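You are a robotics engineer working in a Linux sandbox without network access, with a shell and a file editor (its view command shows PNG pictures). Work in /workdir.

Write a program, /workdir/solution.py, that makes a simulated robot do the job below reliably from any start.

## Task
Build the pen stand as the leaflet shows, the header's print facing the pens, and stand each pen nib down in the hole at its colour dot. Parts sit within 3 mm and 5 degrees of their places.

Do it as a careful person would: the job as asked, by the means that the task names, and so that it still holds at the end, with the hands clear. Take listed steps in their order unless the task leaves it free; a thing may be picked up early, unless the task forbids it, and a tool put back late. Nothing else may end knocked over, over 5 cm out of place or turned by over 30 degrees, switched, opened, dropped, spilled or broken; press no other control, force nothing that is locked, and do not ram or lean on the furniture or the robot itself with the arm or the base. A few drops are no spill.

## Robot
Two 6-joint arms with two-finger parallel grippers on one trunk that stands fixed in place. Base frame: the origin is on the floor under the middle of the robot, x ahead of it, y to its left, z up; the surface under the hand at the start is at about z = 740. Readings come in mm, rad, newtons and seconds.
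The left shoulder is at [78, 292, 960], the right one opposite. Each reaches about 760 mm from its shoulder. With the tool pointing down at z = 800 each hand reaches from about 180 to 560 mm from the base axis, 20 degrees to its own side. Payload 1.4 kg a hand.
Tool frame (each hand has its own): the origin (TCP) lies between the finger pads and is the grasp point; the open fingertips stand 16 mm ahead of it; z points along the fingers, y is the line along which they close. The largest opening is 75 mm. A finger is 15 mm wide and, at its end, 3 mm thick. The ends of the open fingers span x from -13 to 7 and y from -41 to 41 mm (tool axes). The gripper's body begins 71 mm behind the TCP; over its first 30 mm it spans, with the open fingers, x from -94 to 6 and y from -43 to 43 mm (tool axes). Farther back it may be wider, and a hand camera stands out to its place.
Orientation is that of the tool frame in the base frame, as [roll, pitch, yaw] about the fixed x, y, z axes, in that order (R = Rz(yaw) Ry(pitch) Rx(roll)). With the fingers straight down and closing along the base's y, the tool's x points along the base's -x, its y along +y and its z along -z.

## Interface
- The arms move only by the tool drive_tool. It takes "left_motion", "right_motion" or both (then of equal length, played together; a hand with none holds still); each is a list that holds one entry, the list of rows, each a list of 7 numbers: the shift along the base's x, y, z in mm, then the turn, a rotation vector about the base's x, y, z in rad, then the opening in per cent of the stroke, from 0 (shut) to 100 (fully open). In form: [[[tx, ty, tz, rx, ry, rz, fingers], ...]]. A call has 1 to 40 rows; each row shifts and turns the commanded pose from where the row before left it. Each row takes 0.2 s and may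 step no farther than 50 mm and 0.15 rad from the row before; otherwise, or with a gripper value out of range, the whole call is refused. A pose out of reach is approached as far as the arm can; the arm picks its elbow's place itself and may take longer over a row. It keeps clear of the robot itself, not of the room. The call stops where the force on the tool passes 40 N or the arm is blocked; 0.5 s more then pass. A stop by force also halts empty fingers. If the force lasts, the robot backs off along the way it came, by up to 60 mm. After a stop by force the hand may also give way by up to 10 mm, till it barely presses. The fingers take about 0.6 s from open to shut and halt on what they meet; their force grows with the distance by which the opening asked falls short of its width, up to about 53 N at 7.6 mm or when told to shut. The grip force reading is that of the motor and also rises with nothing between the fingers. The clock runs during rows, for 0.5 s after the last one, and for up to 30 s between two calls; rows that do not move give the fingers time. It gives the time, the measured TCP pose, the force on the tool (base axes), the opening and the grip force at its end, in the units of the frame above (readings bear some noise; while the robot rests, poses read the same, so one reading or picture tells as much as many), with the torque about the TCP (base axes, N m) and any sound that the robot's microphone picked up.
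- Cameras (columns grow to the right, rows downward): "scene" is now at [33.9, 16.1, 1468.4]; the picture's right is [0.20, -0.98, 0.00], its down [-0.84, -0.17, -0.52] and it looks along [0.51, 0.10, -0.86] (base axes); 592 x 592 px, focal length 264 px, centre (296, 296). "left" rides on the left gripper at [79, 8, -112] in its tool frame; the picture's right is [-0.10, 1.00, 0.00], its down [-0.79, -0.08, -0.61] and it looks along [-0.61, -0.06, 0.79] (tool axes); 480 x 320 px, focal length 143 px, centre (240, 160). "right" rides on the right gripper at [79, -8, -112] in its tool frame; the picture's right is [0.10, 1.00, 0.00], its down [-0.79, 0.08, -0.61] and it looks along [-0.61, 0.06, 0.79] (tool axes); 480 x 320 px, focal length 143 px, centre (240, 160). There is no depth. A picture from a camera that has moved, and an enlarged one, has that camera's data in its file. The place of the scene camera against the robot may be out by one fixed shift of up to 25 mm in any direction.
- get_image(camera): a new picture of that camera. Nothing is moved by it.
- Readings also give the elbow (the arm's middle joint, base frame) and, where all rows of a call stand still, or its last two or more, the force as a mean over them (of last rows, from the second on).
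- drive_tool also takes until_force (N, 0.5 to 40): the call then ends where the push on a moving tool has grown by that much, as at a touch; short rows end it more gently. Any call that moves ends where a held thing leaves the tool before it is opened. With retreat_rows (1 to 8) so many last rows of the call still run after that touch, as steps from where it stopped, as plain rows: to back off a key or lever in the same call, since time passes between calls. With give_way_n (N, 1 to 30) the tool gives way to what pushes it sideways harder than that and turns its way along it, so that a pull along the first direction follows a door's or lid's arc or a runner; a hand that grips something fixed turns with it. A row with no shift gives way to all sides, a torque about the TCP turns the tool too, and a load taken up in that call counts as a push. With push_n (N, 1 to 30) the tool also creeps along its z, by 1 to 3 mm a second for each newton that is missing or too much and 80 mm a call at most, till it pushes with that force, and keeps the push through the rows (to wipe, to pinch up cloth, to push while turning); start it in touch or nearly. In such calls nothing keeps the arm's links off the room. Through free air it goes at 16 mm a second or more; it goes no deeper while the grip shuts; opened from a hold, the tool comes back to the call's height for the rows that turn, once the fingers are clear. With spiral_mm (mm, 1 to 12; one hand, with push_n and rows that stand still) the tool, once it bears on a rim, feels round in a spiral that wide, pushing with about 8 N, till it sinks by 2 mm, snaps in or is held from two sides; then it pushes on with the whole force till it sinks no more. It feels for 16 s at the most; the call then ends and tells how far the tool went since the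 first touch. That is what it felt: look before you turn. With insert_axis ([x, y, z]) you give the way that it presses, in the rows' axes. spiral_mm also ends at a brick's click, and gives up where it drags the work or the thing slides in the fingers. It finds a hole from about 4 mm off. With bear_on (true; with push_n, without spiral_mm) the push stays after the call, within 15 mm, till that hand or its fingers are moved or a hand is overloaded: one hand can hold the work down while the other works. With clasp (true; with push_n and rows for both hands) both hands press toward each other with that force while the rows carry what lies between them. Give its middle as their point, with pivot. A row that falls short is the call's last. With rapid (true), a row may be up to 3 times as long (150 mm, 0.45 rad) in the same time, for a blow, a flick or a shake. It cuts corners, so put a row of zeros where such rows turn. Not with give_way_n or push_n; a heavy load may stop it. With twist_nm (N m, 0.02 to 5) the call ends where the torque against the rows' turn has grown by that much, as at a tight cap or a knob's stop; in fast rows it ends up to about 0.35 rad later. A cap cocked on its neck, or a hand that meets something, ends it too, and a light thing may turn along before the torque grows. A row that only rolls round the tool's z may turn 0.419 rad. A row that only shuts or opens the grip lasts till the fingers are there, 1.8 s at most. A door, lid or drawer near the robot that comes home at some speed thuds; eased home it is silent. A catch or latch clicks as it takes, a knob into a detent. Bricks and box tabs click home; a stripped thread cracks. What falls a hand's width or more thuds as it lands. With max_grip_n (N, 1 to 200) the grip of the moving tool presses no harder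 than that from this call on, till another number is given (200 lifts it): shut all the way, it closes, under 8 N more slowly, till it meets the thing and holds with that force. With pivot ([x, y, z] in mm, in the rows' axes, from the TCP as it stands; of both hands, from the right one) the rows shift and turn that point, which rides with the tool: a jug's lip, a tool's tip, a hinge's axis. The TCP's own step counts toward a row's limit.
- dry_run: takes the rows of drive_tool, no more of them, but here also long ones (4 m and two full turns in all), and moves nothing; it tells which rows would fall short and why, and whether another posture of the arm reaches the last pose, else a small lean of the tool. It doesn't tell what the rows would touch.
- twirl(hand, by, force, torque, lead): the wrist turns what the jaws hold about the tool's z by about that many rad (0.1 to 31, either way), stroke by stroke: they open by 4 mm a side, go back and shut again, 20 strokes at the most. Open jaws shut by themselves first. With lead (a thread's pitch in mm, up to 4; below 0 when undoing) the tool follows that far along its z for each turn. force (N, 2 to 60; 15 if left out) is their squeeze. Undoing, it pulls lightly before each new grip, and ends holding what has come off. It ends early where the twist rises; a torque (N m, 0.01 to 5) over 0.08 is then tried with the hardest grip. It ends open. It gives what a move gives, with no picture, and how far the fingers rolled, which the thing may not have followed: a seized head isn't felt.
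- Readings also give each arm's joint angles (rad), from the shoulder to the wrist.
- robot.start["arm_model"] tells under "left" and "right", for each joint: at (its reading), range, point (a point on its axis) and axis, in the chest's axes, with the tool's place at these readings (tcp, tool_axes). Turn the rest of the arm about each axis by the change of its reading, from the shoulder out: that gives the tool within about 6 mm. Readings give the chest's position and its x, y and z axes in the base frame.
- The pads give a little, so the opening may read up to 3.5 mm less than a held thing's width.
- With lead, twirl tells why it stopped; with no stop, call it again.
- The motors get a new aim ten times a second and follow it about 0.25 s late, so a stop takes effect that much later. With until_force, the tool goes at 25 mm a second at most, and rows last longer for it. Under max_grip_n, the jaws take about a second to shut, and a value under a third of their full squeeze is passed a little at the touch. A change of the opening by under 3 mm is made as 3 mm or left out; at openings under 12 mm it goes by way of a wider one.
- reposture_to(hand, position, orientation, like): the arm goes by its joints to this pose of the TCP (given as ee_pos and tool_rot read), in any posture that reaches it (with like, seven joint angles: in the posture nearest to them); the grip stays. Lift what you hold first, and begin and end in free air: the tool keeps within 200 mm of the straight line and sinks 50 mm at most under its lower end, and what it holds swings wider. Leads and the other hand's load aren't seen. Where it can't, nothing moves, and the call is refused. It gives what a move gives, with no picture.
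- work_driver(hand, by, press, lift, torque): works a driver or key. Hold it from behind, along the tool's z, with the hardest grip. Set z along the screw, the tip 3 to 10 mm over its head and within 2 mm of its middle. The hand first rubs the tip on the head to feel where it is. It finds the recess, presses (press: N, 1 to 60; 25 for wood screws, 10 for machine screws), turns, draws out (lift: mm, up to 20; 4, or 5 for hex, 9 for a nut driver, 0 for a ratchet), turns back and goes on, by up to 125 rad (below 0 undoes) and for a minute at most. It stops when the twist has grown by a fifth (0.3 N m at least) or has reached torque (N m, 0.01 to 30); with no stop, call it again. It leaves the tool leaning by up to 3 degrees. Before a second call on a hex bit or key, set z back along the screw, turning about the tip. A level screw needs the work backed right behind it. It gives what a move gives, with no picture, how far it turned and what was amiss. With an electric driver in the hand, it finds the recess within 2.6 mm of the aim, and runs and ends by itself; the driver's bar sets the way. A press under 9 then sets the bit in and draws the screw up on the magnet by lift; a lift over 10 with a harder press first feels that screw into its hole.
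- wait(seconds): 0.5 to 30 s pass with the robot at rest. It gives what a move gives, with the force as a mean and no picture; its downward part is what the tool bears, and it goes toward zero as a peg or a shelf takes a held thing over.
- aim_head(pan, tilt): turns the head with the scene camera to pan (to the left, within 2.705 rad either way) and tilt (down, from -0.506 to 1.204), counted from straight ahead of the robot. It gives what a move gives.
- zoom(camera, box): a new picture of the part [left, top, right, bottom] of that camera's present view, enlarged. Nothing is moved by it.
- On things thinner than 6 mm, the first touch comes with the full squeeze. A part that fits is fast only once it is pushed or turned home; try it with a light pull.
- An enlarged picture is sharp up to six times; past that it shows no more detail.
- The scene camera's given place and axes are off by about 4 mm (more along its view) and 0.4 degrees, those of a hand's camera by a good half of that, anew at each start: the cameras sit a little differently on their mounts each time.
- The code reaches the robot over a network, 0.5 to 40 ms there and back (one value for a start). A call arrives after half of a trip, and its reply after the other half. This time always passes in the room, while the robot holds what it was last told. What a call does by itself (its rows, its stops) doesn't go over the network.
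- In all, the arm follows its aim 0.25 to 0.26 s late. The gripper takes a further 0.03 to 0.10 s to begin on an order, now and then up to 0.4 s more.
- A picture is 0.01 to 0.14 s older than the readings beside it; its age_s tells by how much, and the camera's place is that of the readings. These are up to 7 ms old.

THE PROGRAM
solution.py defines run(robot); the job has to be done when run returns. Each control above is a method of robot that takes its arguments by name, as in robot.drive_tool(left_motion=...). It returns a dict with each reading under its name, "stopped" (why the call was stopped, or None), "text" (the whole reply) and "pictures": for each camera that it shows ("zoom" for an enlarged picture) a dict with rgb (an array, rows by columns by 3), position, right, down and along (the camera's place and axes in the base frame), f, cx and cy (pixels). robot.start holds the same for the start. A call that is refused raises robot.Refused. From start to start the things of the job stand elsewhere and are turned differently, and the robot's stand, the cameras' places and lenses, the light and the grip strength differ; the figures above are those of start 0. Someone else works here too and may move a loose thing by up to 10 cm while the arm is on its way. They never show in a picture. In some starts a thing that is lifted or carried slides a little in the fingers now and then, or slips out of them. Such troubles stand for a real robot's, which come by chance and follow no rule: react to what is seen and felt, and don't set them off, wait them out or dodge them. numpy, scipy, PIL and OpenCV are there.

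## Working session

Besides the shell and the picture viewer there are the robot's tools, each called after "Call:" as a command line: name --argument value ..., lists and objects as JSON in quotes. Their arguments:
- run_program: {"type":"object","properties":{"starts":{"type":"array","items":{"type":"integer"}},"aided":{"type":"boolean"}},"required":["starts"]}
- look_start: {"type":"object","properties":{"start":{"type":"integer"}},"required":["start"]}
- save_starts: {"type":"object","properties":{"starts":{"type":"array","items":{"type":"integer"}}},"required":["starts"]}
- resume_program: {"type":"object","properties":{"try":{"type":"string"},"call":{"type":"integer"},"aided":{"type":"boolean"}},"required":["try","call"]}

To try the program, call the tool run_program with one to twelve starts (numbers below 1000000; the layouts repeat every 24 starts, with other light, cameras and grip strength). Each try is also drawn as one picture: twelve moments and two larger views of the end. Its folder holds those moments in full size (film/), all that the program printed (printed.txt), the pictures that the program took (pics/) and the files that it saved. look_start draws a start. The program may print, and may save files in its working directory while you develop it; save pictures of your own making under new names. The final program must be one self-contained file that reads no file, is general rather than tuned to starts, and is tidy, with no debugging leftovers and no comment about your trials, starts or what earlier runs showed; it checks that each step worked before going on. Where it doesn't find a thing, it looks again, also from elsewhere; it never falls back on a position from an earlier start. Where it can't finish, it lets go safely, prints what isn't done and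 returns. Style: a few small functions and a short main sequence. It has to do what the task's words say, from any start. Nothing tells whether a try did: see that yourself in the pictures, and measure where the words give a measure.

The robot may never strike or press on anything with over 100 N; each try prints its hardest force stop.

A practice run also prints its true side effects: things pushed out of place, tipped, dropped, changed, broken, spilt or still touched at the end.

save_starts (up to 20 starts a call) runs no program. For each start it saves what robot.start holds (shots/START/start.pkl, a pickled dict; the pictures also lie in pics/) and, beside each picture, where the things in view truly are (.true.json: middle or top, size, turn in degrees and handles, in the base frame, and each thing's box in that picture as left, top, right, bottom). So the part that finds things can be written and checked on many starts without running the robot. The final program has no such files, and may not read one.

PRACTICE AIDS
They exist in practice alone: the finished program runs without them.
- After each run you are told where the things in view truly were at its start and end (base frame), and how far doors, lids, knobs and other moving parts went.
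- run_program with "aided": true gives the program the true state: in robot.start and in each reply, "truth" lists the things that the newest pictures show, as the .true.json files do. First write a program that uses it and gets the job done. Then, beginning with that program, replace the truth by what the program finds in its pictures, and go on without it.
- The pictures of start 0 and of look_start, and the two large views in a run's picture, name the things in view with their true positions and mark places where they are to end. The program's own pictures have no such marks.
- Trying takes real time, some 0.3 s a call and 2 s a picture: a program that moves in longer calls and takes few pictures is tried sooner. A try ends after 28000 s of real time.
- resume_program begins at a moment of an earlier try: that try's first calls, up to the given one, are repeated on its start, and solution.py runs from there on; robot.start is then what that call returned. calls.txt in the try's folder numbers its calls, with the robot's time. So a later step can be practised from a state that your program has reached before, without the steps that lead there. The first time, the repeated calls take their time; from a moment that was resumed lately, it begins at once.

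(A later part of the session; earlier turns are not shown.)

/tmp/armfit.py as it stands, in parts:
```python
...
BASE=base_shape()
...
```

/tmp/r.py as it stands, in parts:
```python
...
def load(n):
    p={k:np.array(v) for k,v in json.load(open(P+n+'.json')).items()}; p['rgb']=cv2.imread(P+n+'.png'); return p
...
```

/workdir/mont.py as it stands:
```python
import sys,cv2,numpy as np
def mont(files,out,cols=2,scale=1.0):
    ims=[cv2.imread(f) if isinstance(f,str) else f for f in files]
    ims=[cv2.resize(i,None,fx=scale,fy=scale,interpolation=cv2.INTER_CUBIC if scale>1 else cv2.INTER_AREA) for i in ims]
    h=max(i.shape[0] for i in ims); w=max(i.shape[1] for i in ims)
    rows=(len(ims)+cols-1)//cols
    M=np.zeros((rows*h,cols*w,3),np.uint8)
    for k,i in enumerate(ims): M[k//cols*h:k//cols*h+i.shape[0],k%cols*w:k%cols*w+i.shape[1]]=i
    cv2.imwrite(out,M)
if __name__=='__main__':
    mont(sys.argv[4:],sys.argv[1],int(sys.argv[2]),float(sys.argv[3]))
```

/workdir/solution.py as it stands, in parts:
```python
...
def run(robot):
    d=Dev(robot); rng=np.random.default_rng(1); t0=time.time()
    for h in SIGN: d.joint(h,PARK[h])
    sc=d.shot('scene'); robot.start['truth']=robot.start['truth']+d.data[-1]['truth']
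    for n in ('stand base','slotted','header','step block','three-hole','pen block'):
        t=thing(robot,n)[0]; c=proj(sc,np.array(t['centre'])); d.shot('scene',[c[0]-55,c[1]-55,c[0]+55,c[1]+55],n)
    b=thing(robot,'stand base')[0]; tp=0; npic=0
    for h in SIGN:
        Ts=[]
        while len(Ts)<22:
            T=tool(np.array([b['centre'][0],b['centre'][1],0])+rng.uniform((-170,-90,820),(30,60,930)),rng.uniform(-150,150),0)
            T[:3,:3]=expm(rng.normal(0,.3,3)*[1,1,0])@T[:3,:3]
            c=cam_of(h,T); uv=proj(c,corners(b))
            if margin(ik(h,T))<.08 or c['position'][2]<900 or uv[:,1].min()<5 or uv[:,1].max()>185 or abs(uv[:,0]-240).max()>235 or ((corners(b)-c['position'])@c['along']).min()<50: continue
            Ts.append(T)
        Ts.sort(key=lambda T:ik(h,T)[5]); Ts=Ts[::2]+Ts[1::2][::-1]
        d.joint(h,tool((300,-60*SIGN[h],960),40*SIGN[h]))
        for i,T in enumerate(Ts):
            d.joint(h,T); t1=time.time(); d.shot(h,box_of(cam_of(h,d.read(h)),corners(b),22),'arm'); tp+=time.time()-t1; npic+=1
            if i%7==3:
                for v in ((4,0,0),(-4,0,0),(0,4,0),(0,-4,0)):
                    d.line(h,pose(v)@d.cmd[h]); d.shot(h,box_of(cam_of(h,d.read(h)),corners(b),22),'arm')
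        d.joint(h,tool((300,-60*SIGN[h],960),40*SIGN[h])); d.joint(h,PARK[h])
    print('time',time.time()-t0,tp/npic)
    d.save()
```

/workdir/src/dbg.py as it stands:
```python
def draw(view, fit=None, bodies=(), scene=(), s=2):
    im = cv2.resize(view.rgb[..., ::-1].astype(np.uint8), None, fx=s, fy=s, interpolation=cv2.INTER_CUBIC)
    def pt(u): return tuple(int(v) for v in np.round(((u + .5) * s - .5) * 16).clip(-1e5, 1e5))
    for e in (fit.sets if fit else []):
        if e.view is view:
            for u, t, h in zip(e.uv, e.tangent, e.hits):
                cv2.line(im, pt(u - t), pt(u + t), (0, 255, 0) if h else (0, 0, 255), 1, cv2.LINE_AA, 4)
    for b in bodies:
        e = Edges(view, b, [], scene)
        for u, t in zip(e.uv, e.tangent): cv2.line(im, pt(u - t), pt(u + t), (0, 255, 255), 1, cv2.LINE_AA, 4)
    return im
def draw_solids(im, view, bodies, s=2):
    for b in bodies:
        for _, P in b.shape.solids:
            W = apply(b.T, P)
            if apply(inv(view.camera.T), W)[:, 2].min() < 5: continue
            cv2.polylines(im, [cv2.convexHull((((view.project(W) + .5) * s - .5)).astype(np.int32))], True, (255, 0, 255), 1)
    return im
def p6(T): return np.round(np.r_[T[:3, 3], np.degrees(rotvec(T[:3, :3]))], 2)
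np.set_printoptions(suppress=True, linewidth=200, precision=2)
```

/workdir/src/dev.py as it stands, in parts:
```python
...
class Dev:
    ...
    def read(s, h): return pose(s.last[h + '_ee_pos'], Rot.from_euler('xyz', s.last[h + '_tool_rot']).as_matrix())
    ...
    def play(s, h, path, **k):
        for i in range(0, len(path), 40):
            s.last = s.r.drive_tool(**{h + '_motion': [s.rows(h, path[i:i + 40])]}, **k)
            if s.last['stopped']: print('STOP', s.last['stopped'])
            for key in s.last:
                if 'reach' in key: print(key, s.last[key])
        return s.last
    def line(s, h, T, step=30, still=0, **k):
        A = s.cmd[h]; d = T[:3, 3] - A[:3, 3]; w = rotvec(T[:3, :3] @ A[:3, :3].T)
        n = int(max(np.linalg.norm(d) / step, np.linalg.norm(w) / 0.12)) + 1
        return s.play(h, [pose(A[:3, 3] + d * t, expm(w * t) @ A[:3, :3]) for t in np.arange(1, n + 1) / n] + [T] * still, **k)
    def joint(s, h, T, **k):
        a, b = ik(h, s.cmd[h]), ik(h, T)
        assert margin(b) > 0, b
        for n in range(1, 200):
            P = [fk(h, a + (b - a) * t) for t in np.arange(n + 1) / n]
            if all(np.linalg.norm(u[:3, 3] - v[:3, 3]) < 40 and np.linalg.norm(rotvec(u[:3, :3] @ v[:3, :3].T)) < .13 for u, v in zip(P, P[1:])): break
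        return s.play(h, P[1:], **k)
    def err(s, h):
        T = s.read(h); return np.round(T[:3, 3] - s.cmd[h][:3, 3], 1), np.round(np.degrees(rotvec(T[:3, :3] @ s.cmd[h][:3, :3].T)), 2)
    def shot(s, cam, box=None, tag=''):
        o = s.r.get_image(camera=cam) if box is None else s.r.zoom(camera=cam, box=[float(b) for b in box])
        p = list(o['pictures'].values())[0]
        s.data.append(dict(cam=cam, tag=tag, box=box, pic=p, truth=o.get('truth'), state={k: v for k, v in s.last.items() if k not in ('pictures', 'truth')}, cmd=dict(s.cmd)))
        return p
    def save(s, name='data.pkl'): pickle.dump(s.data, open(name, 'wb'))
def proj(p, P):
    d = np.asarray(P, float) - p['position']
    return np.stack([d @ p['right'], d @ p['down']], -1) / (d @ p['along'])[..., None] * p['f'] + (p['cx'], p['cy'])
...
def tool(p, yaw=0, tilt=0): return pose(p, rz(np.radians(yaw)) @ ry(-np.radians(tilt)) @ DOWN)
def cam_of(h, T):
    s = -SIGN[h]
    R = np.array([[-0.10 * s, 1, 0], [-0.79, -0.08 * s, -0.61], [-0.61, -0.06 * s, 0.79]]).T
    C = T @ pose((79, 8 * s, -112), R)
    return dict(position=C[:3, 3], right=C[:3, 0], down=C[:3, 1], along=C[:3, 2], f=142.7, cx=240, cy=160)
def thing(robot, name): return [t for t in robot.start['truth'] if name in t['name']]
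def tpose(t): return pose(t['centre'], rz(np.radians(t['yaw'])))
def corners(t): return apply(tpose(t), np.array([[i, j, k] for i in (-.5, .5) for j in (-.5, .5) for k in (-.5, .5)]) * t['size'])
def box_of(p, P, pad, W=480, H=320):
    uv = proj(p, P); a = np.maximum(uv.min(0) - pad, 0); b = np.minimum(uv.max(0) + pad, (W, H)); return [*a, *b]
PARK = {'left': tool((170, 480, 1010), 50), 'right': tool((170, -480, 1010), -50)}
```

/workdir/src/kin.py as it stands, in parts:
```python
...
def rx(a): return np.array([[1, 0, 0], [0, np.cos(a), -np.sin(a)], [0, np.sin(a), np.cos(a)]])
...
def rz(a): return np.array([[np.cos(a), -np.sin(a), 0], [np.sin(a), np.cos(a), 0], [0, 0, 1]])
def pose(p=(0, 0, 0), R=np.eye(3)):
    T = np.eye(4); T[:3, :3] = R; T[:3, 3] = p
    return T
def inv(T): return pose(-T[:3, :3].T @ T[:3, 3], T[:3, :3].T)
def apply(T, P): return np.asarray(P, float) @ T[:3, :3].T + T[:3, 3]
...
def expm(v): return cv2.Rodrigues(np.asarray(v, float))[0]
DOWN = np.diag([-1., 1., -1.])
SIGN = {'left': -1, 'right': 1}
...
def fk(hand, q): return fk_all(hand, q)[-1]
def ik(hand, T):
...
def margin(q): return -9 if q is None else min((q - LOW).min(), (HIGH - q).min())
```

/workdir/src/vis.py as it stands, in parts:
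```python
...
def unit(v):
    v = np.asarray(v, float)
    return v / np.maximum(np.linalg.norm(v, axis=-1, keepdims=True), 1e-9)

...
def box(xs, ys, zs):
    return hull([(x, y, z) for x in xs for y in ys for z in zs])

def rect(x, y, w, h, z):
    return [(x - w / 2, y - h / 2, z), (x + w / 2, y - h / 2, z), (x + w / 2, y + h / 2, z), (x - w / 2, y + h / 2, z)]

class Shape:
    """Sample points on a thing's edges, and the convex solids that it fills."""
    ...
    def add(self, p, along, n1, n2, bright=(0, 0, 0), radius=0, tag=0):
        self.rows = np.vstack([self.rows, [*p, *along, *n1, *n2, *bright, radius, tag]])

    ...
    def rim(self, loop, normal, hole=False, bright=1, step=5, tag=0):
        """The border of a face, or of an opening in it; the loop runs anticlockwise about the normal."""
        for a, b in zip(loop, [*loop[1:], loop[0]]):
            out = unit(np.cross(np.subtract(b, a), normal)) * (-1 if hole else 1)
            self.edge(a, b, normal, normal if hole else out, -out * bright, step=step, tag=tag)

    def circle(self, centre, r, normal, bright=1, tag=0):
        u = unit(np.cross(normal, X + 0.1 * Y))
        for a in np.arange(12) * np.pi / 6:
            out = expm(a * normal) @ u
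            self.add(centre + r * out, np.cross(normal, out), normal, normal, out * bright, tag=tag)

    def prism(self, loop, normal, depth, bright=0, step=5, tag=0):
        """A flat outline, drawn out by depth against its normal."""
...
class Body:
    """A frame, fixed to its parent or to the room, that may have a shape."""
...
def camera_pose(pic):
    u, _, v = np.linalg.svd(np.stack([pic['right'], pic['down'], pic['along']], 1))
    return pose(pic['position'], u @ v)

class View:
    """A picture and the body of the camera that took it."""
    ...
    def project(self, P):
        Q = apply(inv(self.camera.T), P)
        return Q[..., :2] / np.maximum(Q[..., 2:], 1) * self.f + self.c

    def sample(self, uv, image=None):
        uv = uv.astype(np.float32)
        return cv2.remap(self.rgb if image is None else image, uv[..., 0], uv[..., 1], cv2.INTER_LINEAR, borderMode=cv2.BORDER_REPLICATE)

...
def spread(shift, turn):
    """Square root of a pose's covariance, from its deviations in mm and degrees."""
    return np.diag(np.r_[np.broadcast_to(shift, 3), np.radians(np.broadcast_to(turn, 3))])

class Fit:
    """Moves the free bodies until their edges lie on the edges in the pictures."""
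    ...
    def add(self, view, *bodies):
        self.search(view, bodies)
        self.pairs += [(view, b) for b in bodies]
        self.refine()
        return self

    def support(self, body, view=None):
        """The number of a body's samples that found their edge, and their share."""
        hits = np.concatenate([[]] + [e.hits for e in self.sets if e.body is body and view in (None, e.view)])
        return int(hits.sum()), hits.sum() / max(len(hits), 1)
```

```bash
cd /workdir; cat > /tmp/e.py <<'E'
def look_at(h,target,eye,rng):
    best=None
    for roll in np.arange(0,6.28,.1):
        z=unit(np.subtract(target,eye)); x=unit(np.cross(z,[0.01,0.02,1])); R=np.stack([x,np.cross(z,x),z],1)@rz(roll)@rx(-0.35)
        c=cam_of(h,np.eye(4)); M=camera_pose(c); T=pose(eye,R)@inv(M)
        m=margin(ik(h,T))+min(T[2,3]-900,0)*.002
        if best is None or m>best[0]: best=(m,T)
    return best[1]
def run(robot):
    d=Dev(robot); rng=np.random.default_rng(1); np.set_printoptions(suppress=True,precision=2,linewidth=200)
    for h in SIGN: d.joint(h,PARK[h])
    sc=d.shot('scene'); robot.start['truth']=robot.start['truth']+d.data[-1]['truth']
    h='right'; d.joint(h,tool((300,-60,960),40))
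    eye=sc['position']
    for axis in (1,0):
      for g in (100,0):
        p=np.array([380.,0,1010]); v=unit(eye-p); best=None
        for a in np.arange(0,6.28,.05):
          for s in (1,-1):
            z=expm(v*a)@unit(np.cross(v,Z)); u=s*v
            R=np.stack([np.cross(u,z),u,z],1) if axis else np.stack([u,np.cross(z,u),z],1)
            m=margin(ik(h,pose(p,R)))
            if best is None or m>best[0]: best=(m,pose(p,R))
        d.grip[h]=g; d.joint(h,best[1]); d.line(h,best[1],still=3); c=proj(sc,apply(best[1],(-20,0,-60))); d.shot('scene',[c[0]-70,c[1]-70,c[0]+70,c[1]+70],'grip')
    d.joint(h,tool((300,-60,930),40))
    for g in (100,60,30,0):
        d.grip[h]=g; d.line(h,d.cmd[h],still=3); d.shot(h,[150,110,330,230],'finger')
    d.grip[h]=100
    F=np.radians([.1,.45,.45,.25,.35,.2])
    def e(T): return apply(inv(pose(T[:3,3])),d.read(h)[:3,3])
    for T0 in (tool((400,0,880),40),tool((420,-60,900),30,45)):
        d.joint(h,T0); d.line(h,T0,still=3)
        for mode in 'BC':
          for i in range(7):
            T=pose(rng.uniform(-5,5,3))@T0; qt=ik(h,T); out=[]
            if mode=='B':
              for it in range(3):
                q=ik(h,d.read(h)); er=qt-q
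                d.play(h,[fk(h,qt+F*np.clip(er/np.radians(.06),-1,1))]*2); out.append(e(T))
              print(mode,*out,np.degrees(ik(h,d.read(h))-qt))
            else:
              b=0*qt
              for it in range(2):
                d.play(h,[fk(h,qt+b+F*k*[1,1,-1,1,1,1]) for k in (2,-1.8,1.6,-1.4,1.2,-1,0)]); out.append(e(T)); b+=qt-ik(h,d.read(h))
              print(mode,*out,np.degrees(ik(h,d.read(h))-qt))
    d.joint(h,tool((300,-60,960),40))
    for n,off in (('three-hole',(-40,-30,110)),('three-hole',(-60,70,70)),('two-hole',(-20,-70,90)),('stick pen',(-130,-30,90)),('step block',(-20,-60,130))):
        t=thing(robot,n)[0]; T=look_at(h,t['centre'],np.add(t['centre'],off),rng)
        T[2,3]=max(T[2,3],830 if n!='stick pen' else 930)
        if margin(ik(h,T))<0: continue
        d.joint(h,T); d.line(h,T,still=2); d.shot(h,None,n); d.shot(h,box_of(cam_of(h,T),corners(t),12),n)
    d.joint(h,tool((300,-60,960),40)); d.joint(h,PARK[h])
    d.save()
E
cat src/kin.py src/dev.py src/vis.py /tmp/e.py > solution.py
```

```text
(no output)
```

Call:
run_program --starts '[22]' --aided true

```text
start 22: the program ran to its end; ended at 165 s after 122 calls; force stops 0; side effects: none; picture: runs/009_start22/film.png
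truly, at the start (base frame, mm): pen stand base middle [431.0, 92.0, 751.0], turned -79.0 degrees; side panel middle [352.0, 339.0, 809.0], turned 7.0 degrees; side panel middle [407.0, 344.0, 809.0], turned -173.0 degrees; header board middle [471.0, 360.0, 871.0], turned -83.0 degrees; step block middle [255.0, 71.0, 763.0], turned -30.0 degrees; three-hole plate middle [366.0, -258.0, 757.0], turned -101.0 degrees; two-hole plate middle [288.0, -242.0, 757.0], turned -101.0 degrees; stick pen middle [470.0, -133.0, 820.0], turned -78.0 degrees; stick pen middle [479.0, -174.0, 820.0], turned -78.0 degrees; stick pen middle [488.0, -215.0, 820.0], turned -78.0 degrees; stick pen middle [496.0, -256.0, 820.0], turned -78.0 degrees; stick pen middle [505.0, -297.0, 820.0], turned -78.0 degrees; plate rest middle [327.0, -250.0, 747.0], turned -101.0 degrees; slotted block middle [411.0, 353.0, 753.0], turned -83.0 degrees; pen block middle [487.0, -213.0, 760.0], turned -78.0 degrees; leaflet middle [702.0, 150.0, 873.0], turned -79.0 degrees
truly, at the end (base frame, mm): pen stand base middle [431.0, 92.0, 751.0], turned -79.0 degrees; side panel middle [352.0, 339.0, 809.0], turned 7.0 degrees; side panel middle [407.0, 344.0, 809.0], turned -173.0 degrees; header board middle [471.0, 360.0, 871.0], turned -83.0 degrees; step block middle [255.0, 71.0, 763.0], turned -30.0 degrees; three-hole plate middle [366.0, -258.0, 757.0], turned -101.0 degrees; two-hole plate middle [288.0, -242.0, 757.0], turned -101.0 degrees; stick pen middle [470.0, -133.0, 820.0], turned -78.0 degrees; stick pen middle [479.0, -174.0, 820.0], turned -78.0 degrees; stick pen middle [488.0, -215.0, 820.0], turned -78.0 degrees; stick pen middle [496.0, -256.0, 820.0], turned -78.0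 degrees; stick pen middle [505.0, -297.0, 820.0], turned -78.0 degrees; slotted block middle [411.0, 353.0, 753.0], turned -83.0 degrees; plate rest middle [327.0, -250.0, 747.0], turned -101.0 degrees
-1.03] [-0.19  1.38  0.17] [1.11 0.08 1.57] [ 0.01  0.08 -0.56  0.25  0.27 -0.01]
B [0.12 0.91 1.3 ] [ 3.02 -0.99  3.7 ] [-1.08 -0.39 -1.  ] [ 0.03 -0.01  0.29  0.   -0.04  0.11]
B [ 0.02 -2.04 -1.08] [-0.58 -0.24 -0.58] [ 0.92 -2.14 -0.68] [-0.16  0.43 -0.59  0.57  0.31 -0.07]
B [2.   2.52 0.77] [ 0.5  -1.18 -1.53] [0.4  2.12 1.77] [ 0.09  0.35 -1.12  0.48 -0.2   0.06]
B [-1.63 -0.54 -0.63] [0.07 1.66 0.47] [-1.83  0.26 -1.13] [ 0.26 -0.36  0.95 -0.48  0.2  -0.05]
B [2.07 1.98 3.1 ] [-0.73 -1.22 -1.4 ] [ 0.07  0.18 -1.  ] [-0.07 -0.19  0.56 -0.49 -0.2   0.02]
C [ 0.6  -0.45 -1.11] [-0.8   0.25  0.49] [ 0.09 -0.19  0.25 -0.06  0.03  0.17]
C [-0.62 -0.05 -1.11] [-0.02 -0.35  1.49] [ 0.02 -0.   -0.34  0.34  0.21  0.22]
C [-0.07  0.69 -0.4 ] [-1.37  0.19  1.  ] [ 0.13 -0.59  0.87 -0.39 -0.03 -0.07]
C [-0.96  0.34 -0.33] [ 0.04 -0.16 -2.13] [-0.02 -0.    0.51 -0.44 -0.02 -0.05]
C [-0.27 -0.53  0.33] [1.83 1.97 3.63] [ 0.    0.56 -2.02  0.88 -0.08  0.03]
C [ 0.6  -1.49 -1.09] [0.1  1.91 2.81] [ 0.17  0.4  -1.43  0.85 -0.09 -0.26]
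C [-1.72 -0.01 -2.13] [ 2.08 -0.11  1.37] [-0.13  0.22 -0.78  0.27  0.1  -0.16]
B [-1.63  0.3  -1.6 ] [0.37 0.9  1.3 ] [ 0.97 -0.9  -0.1 ] [-0.03  0.05  0.02 -0.14  0.39  0.06]
B [ 0.71  0.79 -0.83] [ 0.51 -1.31 -2.03] [2.11 0.39 2.47] [-0.13 -0.01 -0.42  0.1  -0.05  0.01]
B [ 1.32 -2.   -0.83] [ 1.72 -0.5   1.37] [ 0.32 -1.2  -1.43] [-0.21  0.05  0.33 -0.43 -0.18 -0.15]
B [ 0.83  1.28 -0.32] [-0.47  0.28 -1.02] [0.73 0.88 2.08] [ 0.01 -0.04 -0.43  0.37 -0.08  0.  ]
B [ 0.09 -1.12 -0.55] [-0.31  0.38 -0.45] [1.69 0.08 1.35] [-0.11  0.06 -0.29  0.02  0.02  0.03]
B [ 1.99 -0.07 -0.52] [-2.41  0.03 -3.22] [1.69 0.23 1.68] [-0.13 -0.09 -0.   -0.4  -0.07  0.08]
B [-1.14 -0.87 -1.26] [ 0.66  1.73 -0.66] [-1.14  1.03  0.04] [ 0.01 -0.04 -0.04  0.19 -0.49  0.01]
C [ 1.1  -0.66 -0.02] [-0.8   1.04 -0.42] [ 0.19  0.12 -0.16  0.25  0.11  0.23]
C [ 0.25 -0.39 -0.25] [ 0.55 -0.09 -0.05] [-0.04  0.1  -0.12  0.05  0.08  0.18]
C [-0.14 -0.01 -0.62] [0.36 0.39 0.08] [-0.05  0.05 -0.02 -0.13 -0.15  0.04]
C [ 0.55 -0.23 -1.3 ] [-0.25 -0.73  0.5 ] [-0.01 -0.13 -0.02  0.24  0.16  0.08]
C [-0.04 -0.83 -1.09] [0.26 0.37 0.61] [-0.05  0.1  -0.4   0.47 -0.22 -0.11]
C [ 1.33  0.54 -0.  ] [-0.57  0.54 -0.6 ] [ 0.25  0.03  0.13 -0.17  0.42  0.1 ]
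C [-0.16 -0.79 -1.12] [0.24 0.51 0.88] [ 0.09 -0.03 -0.14  0.09  0.17  0.14]
right hand out of reach, approached as far as the arm can row 13 (row 13: the arm would meet the robot's body; short by 18.0 mm and 0.087 rad)
```

```bash
cd /workdir; head -12 runs/009*/printed.txt; ls runs/009*/pics | grep png
```

```text
B [ 1.48 -0.4   1.06] [-0.12 -2.5  -2.54] [1.08 0.4  0.36] [-0.12  0.6  -1.23  0.63 -0.21 -0.04]
B [ 0.11 -1.32 -1.03] [-0.19  1.38  0.17] [1.11 0.08 1.57] [ 0.01  0.08 -0.56  0.25  0.27 -0.01]
B [0.12 0.91 1.3 ] [ 3.02 -0.99  3.7 ] [-1.08 -0.39 -1.  ] [ 0.03 -0.01  0.29  0.   -0.04  0.11]
B [ 0.02 -2.04 -1.08] [-0.58 -0.24 -0.58] [ 0.92 -2.14 -0.68] [-0.16  0.43 -0.59  0.57  0.31 -0.07]
B [2.   2.52 0.77] [ 0.5  -1.18 -1.53] [0.4  2.12 1.77] [ 0.09  0.35 -1.12  0.48 -0.2   0.06]
B [-1.63 -0.54 -0.63] [0.07 1.66 0.47] [-1.83  0.26 -1.13] [ 0.26 -0.36  0.95 -0.48  0.2  -0.05]
B [2.07 1.98 3.1 ] [-0.73 -1.22 -1.4 ] [ 0.07  0.18 -1.  ] [-0.07 -0.19  0.56 -0.49 -0.2   0.02]
C [ 0.6  -0.45 -1.11] [-0.8   0.25  0.49] [ 0.09 -0.19  0.25 -0.06  0.03  0.17]
C [-0.62 -0.05 -1.11] [-0.02 -0.35  1.49] [ 0.02 -0.   -0.34  0.34  0.21  0.22]
C [-0.07  0.69 -0.4 ] [-1.37  0.19  1.  ] [ 0.13 -0.59  0.87 -0.39 -0.03 -0.07]
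C [-0.96  0.34 -0.33] [ 0.04 -0.16 -2.13] [-0.02 -0.    0.51 -0.44 -0.02 -0.05]
C [-0.27 -0.53  0.33] [1.83 1.97 3.63] [ 0.    0.56 -2.02  0.88 -0.08  0.03]
000_left.png
000_right.png
000_scene.png
003_scene.png
008_zoom.png
011_zoom.png
015_zoom.png
018_zoom.png
022_zoom.png
024_zoom.png
026_zoom.png
029_zoom.png
124_right.png
125_zoom.png
128_right.png
129_zoom.png
133_right.png
134_zoom.png
137_right.png
138_zoom.png
142_right.png
143_zoom.png
```

```bash
cd /workdir; cat > /tmp/g.py <<'E'
for f in ('kin','dev','vis','dbg'): exec(open(f'/workdir/src/{f}.py').read())
import sys; sys.path.insert(0,'/workdir')
from mont import mont
D=pickle.load(open('runs/009_start22/data.pkl','rb'))
def state_T(st,h): return pose(st[h+'_ee_pos'],Rot.from_euler('xyz',st[h+'_tool_rot']).as_matrix())
ims=[]
for d in D:
    if d['tag']=='grip':
        p=d['pic']; T=state_T(d['state'],'right'); v=unit(p['position']-T[:3,3])@T[:3,:3]; ax=0 if abs(v[1])>.7 else 1
        U,W=np.meshgrid(np.arange(-110,110,.4),np.arange(-190,50,.4)); P=np.zeros(U.shape+(3,)); P[...,ax]=U; P[...,2]=W
        if ax==1: P[...,0]=-30
        uv=proj(p,apply(T,P)).astype(np.float32); im=cv2.remap(p['rgb'][...,::-1].copy(),uv[...,0],uv[...,1],cv2.INTER_CUBIC); im=(255*(im/255)**.6).astype(np.uint8)
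        for x in range(-200,200,20):
            for z in range(-180,60,20): cv2.circle(im,(int((x+110)/.4),int((z+190)/.4)),3 if x==0 or z==0 else 1,(0,255,255),-1)
        ims.append(im); print(v)
mont(ims,'/tmp/a.png',2)
mont([d['pic']['rgb'][...,::-1] for d in D if d['tag'] not in('','grip') and d['box']],'/tmp/b.png',3)
E
python3 /tmp/g.py
```

```text
[ 0.    1.   -0.01]
[ 0.  1. -0.]
[-1.    0.01  0.  ]
[-1.    0.01  0.  ]
```

View /tmp/a.png

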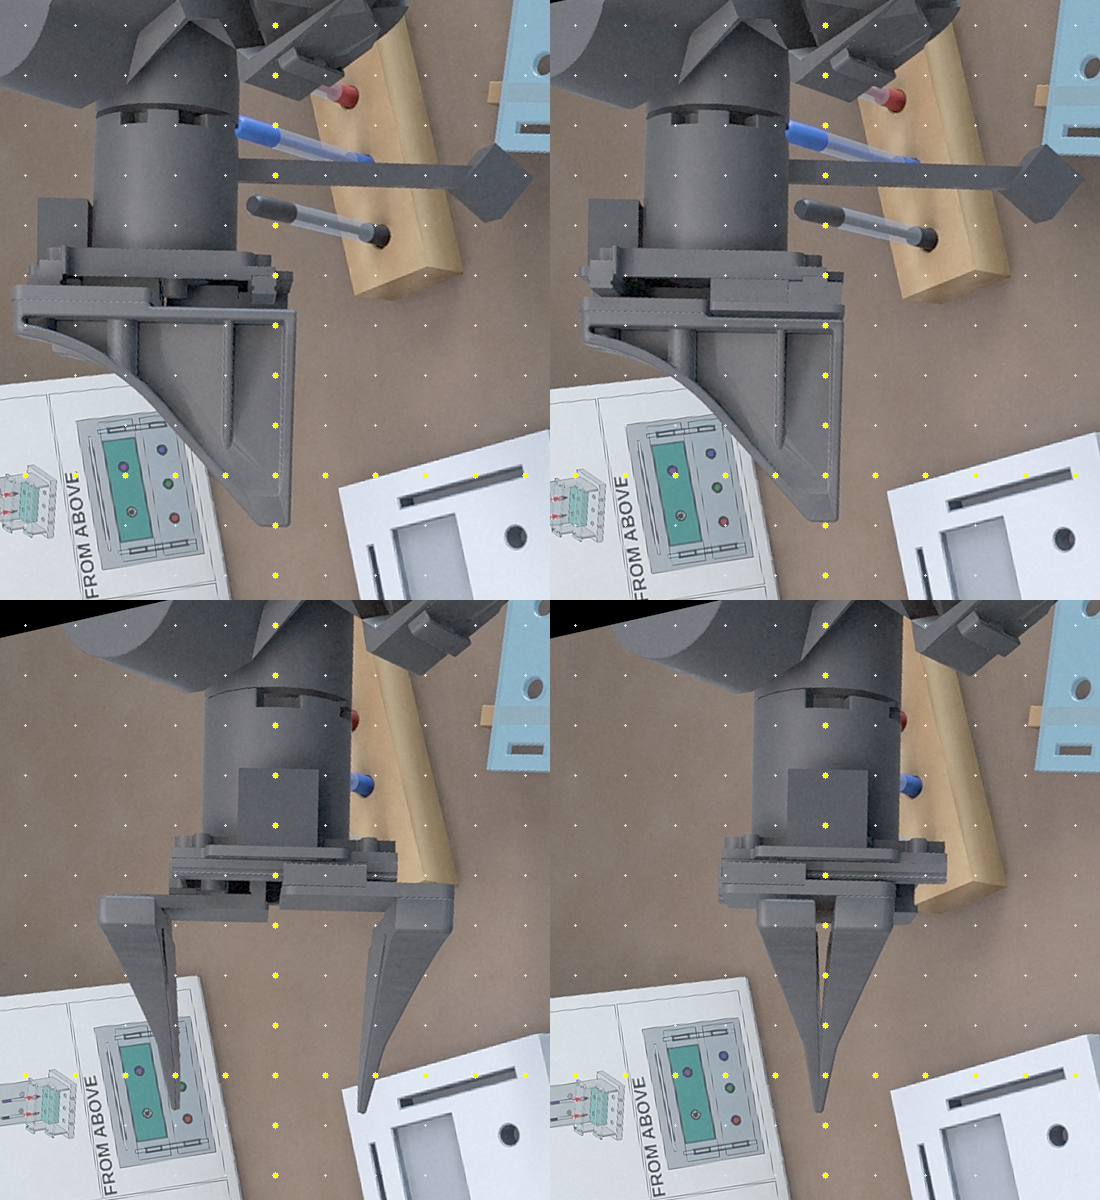

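View /tmp/b.png

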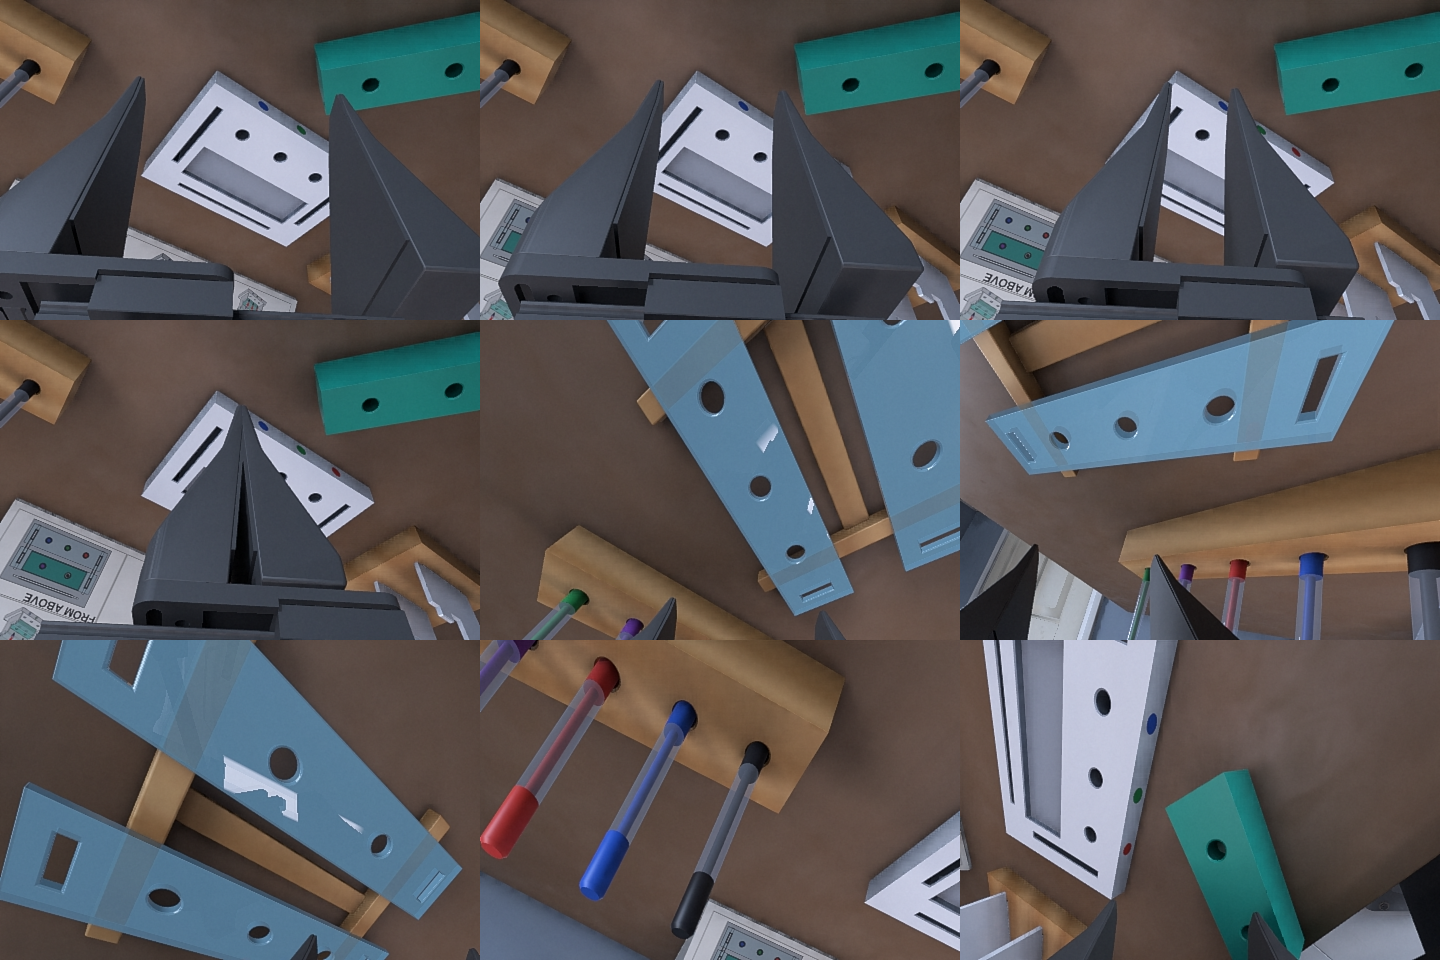

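```bash
cd /workdir; cat > /tmp/pm.py <<'E'
exec(open('/tmp/armfit.py').read().split("if __name__")[0])
def boxs(w,d,h):
    s=Shape(box((-w/2,w/2),(-d/2,d/2),(0,h))); s.prism(rect(0,0,w,d,h),Z,h); return s
ims=[]
for st in (0,22,16,14):
    D=pickle.load(open(f'/workdir/runs/008_start{st}/data.pkl','rb'))
    T={}
    for d in D[:7]:
        for t in d['truth']: T[t['name']+str(round(t['centre'][0]/20))]=t
    g=lambda n:[t for t in T.values() if n in t['name']]
    cam=Body(camera_pose(D[0]['pic'])); V={d['tag']:View(d['pic'],cam) for d in D[1:7]}
    def mk(n,sh): t=g(n)[0]; return Body(tpose(t)@pose((0,0,-t['size'][2]/2)),sh)
    B={'stand base':mk('stand base',BASE),'slotted':mk('slotted',boxs(170,170,26)),'step block':mk('step block',boxs(132,42,46)),'pen block':mk('pen block',boxs(220,50,40))}
    f=Fit({cam:spread(12,.4),**{b:spread((.4,.4,0),(0,0,.4)) for b in B.values()}},list(B.values()))
    for n,b in B.items(): f.add(V[n],b)
    print(p6(inv(camera_pose(D[0]['pic']))@cam.T),[f.support(b)[1].round(2) for b in B.values()])
    for t in g('side panel')+g('header'): print(t['name'],p6(inv(B['slotted'].T)@tpose(t)))
    for t in g('stick pen'): print(p6(inv(B['pen block'].T)@tpose(t))[:3],end='')
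    print()
    def rectify(v,T,xr,zr,s=4):
        U,W=np.meshgrid(np.arange(xr[0],xr[1],1/s),np.arange(zr[1],zr[0],-1/s)); im=v.sample(v.project(apply(T,np.stack([U,0*U,W],-1))))[...,::-1].astype(np.uint8).copy()
        for x in range(-200,200,10):
            for z in range(0,260,10): cv2.circle(im,(int((x-xr[0])*s),int((zr[1]-z)*s)),2 if x%50==0 and z%50==0 else 0,(0,255,255),-1)
        return im
    R=B['slotted'].T
    if st in(22,16):
        ims+=[rectify(V['slotted'],R@pose((0,y-2.5,11)),(-70,70),(0,130)) for y in (-60,-5)]
        hd=rectify(V['header'],R@pose((0,58.5,11),rx(np.radians(-3))),(-100,100),(0,260),2)
mont(ims+[hd],'/tmp/a.png',3)
E
python3 /tmp/pm.py
```

```text
Traceback (most recent call last):
  File "/tmp/pm.py", line 13, in <module>
    B={'stand base':mk('stand base',BASE),'slotted':mk('slotted',boxs(170,170,26)),'step block':mk('step block',boxs(132,42,46)),'pen block':mk('pen block',boxs(220,50,40))}
                                                                                                                                             ~~^^^^^^^^^^^^^^^^^^^^^^^^^^^^^
  File "/tmp/pm.py", line 12, in mk
    def mk(n,sh): t=g(n)[0]; return Body(tpose(t)@pose((0,0,-t['size'][2]/2)),sh)
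                    ~~~~^^^
IndexError: list index out of range
```

View /tmp/a.png

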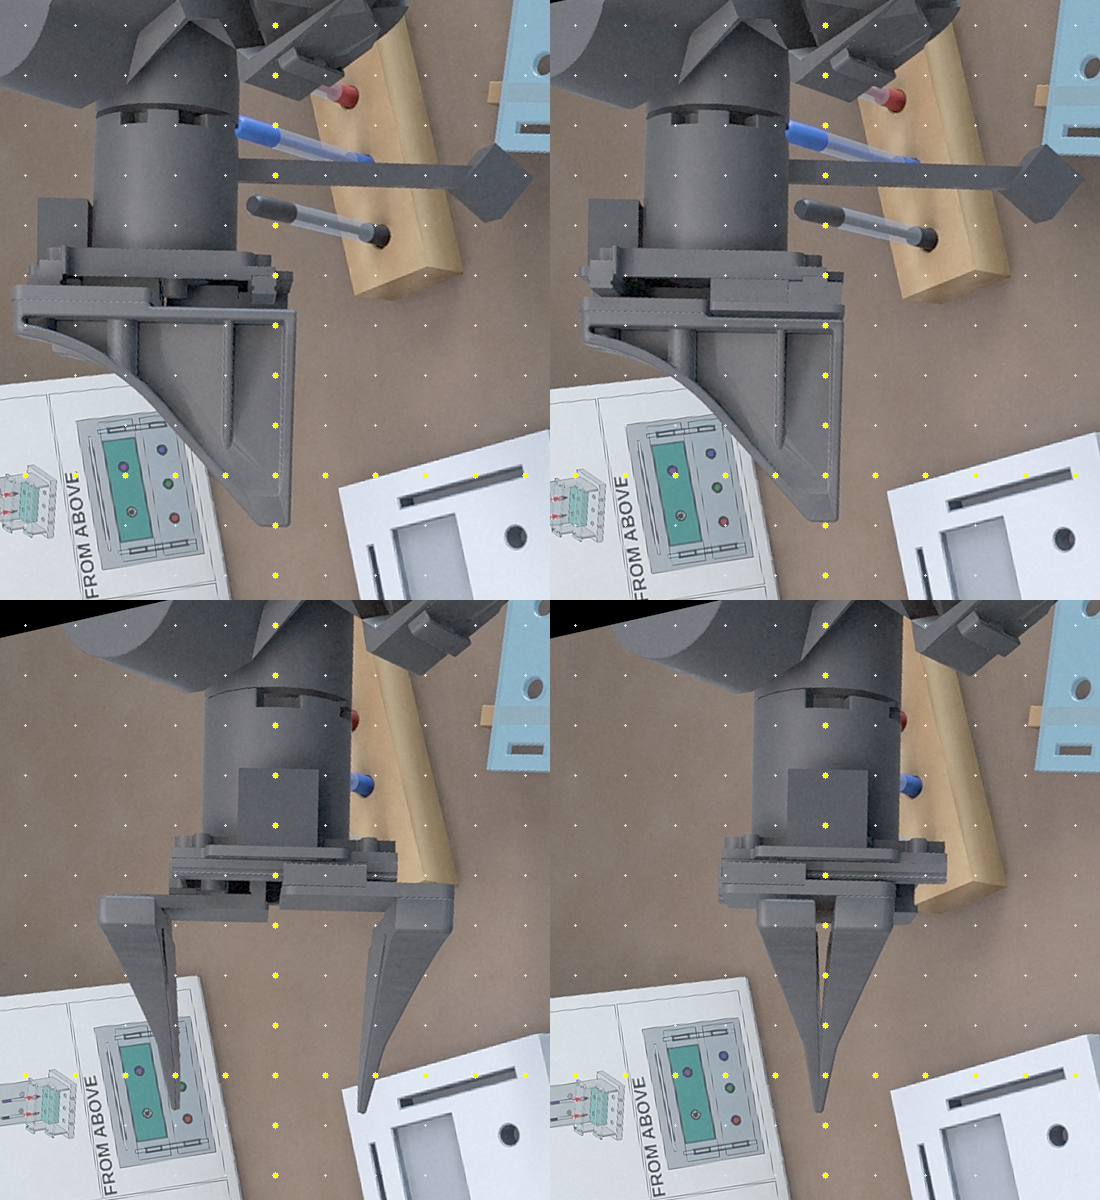

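```bash
cd /workdir; cat >> src/dbg.py <<'E'
import json
def true_things(st):
    T={}
    for c in ('scene','left','right'):
        for t in json.load(open(f'/workdir/shots/{st%24}/pics/000_{c}.true.json'))['things']: T[(t['name'],tuple(t['centre']))]=t
    return [T[k] for k in sorted(T)]
E
python3 - <<'E'
s=open('/tmp/pm.py').read()
a=s.index("    T={}"); b=s.index("    cam=Body")
s=s[:a]+"    g=lambda n:[t for t in true_things(st) if n in t['name']]\n"+s[b:]
open('/tmp/pm.py','w').write(s)
E
rm /tmp/a.png; python3 /tmp/pm.py
```

```text
[ 0.58  5.92  5.91 -0.3  -0.31  0.11] [np.float64(0.95), np.float64(0.82), np.float64(0.99), np.float64(0.98)]
side panel [  7.38 -59.8   69.     0.     0.    90.14]
side panel [  9.56  -5.26  69.     0.     0.   -89.86]
header board [  0.51  60.15 131.     0.     0.     0.14]
[85.8   0.55 80.  ][43.65  0.13 80.  ][ 1.11  0.63 80.  ][-40.13   0.6   80.  ][-82.28   0.18  80.  ]
[-1.35  3.01  2.71 -0.06 -0.03 -0.5 ] [np.float64(0.99), np.float64(0.76), np.float64(0.99), np.float64(0.97)]
side panel [  7.54 -60.14  69.     0.     0.    90.53]
side panel [  8.77  -4.93  69.     0.     0.   -89.47]
header board [  0.08  60.47 131.     0.     0.     0.53]
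[-81.98   0.    80.  ][-40.01   0.32  80.  ][ 1.97  0.63 80.  ][43.73 -0.03 80.  ][85.71  0.28 80.  ]
[ 3.26  5.45  8.91  0.09 -0.09 -0.04] [np.float64(0.97), np.float64(0.8), np.float64(1.0), np.float64(0.96)]
side panel [  6.8  -60.12  69.     0.     0.    89.95]
side panel [  9.25  -5.26  69.    -0.    -0.   -90.05]
header board [ -0.36  59.59 131.     0.     0.    -0.05]
[85.28  0.23 80.  ][43.09  0.16 80.  ][ 0.9   0.08 80.  ][-40.29   0.1   80.  ][-82.48   0.03  80.  ]
[ 4.77  3.53 14.07 -0.05  0.2  -0.17] [np.float64(0.83), np.float64(0.77), np.float64(0.99), np.float64(0.94)]
side panel [  6.85 -59.65  69.     0.     0.    90.4 ]
side panel [  9.12  -5.13  69.     0.     0.   -89.6 ]
header board [ -0.01  60.36 131.     0.     0.     0.4 ]
[-82.34   0.56  80.  ][-40.14   0.5   80.  ][ 2.06  0.44 80.  ][43.29  0.62 80.  ][85.49  0.56 80.  ]
```

View /tmp/a.png

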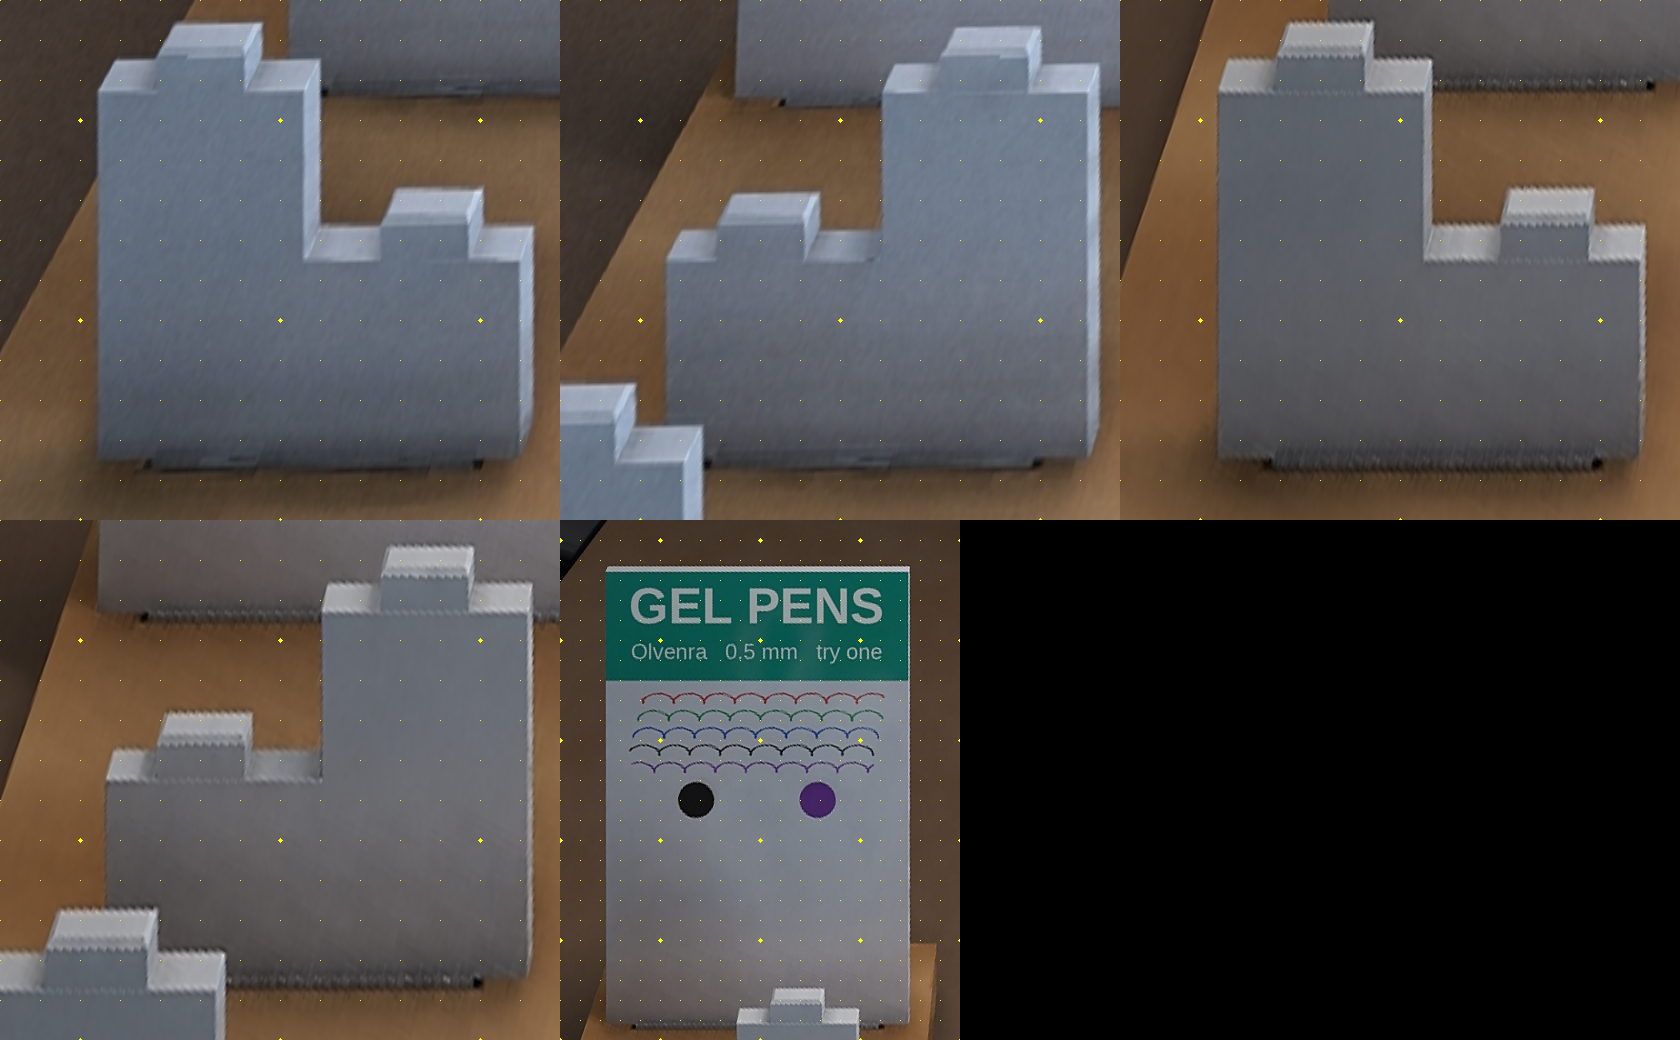

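```bash
cd /workdir; cat > /tmp/e.py <<'E'
def base_shape():
    s=Shape(box((-98,98),(-70,70),(0,22)))
    s.prism(rect(0,0,196,140,22),Z,22,bright=1,tag=1)
    for x in (-80,80): s.rim(rect(x,-10,7.6,82.6,22),Z,True,tag=2)
    s.rim(rect(0,56,122.6,5.6,22),Z,True,tag=3); s.rim(rect(0,18,134.6,44.6,22),Z,True,tag=4)
    return s
def run(robot):
    d=Dev(robot); np.set_printoptions(suppress=True,precision=1,linewidth=200)
    for h in SIGN: d.joint(h,PARK[h])
    sc=d.shot('scene'); robot.start['truth']=robot.start['truth']+d.data[-1]['truth']
    b=thing(robot,'stand base')[0]; base=Body(tpose(b)@pose((0,0,-11)),base_shape()); h='right'
    G=max((pose((0,55,22-7+16),rz(a)@DOWN) for a in (0,np.pi)),key=lambda G:margin(ik(h,base.T@G)))
    d.grip[h]=65; E=np.eye(4)
    for up in (100,30):
        d.joint(h,pose((0,0,up))@base.T@G@inv(E)); T=d.read(h); p=d.shot(h)
        tl=Body(T@E); cam=Body(inv(T)@camera_pose(p),parent=tl); f=Fit({tl:spread(8,3)},[base]).add(View(p,cam),base); E=inv(T)@tl.T; print(f.support(base),E[:3,3])
    d.line(h,pose((0,0,-4))@base.T@G@inv(E),step=8,still=1); print(d.err(h))
    d.grip[h]=0; d.line(h,d.cmd[h],still=4); print(d.last[h+'_gripper_width'],d.last[h+'_finger_force']); d.shot(h)
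    d.line(h,pose((0,0,4))@d.cmd[h])
    for k in range(4):
        for i in range(1):
            d.play(h,[pose((0,-20*(k+t),0))@base.T@pose(R=rz((k+t)*np.radians(25)))@G@inv(E) for t in np.arange(1,9)/8])
        d.shot('scene'); t=[t for t in d.data[-1]['truth'] if 'base' in t['name']]; print(d.err(h),d.last[h+'_wrist_force'],d.last[h+'_ft_torque'],d.last[h+'_gripper_width'],t and (t[0]['centre'],t[0]['yaw'],t[0]['tilt']))
    d.shot(h)
    d.grip[h]=65; d.line(h,d.cmd[h],still=3); d.line(h,pose((0,0,100))@d.cmd[h]); d.joint(h,PARK[h])
E
cat src/kin.py src/dev.py src/vis.py /tmp/e.py > solution.py
```

```text
(no output)
```

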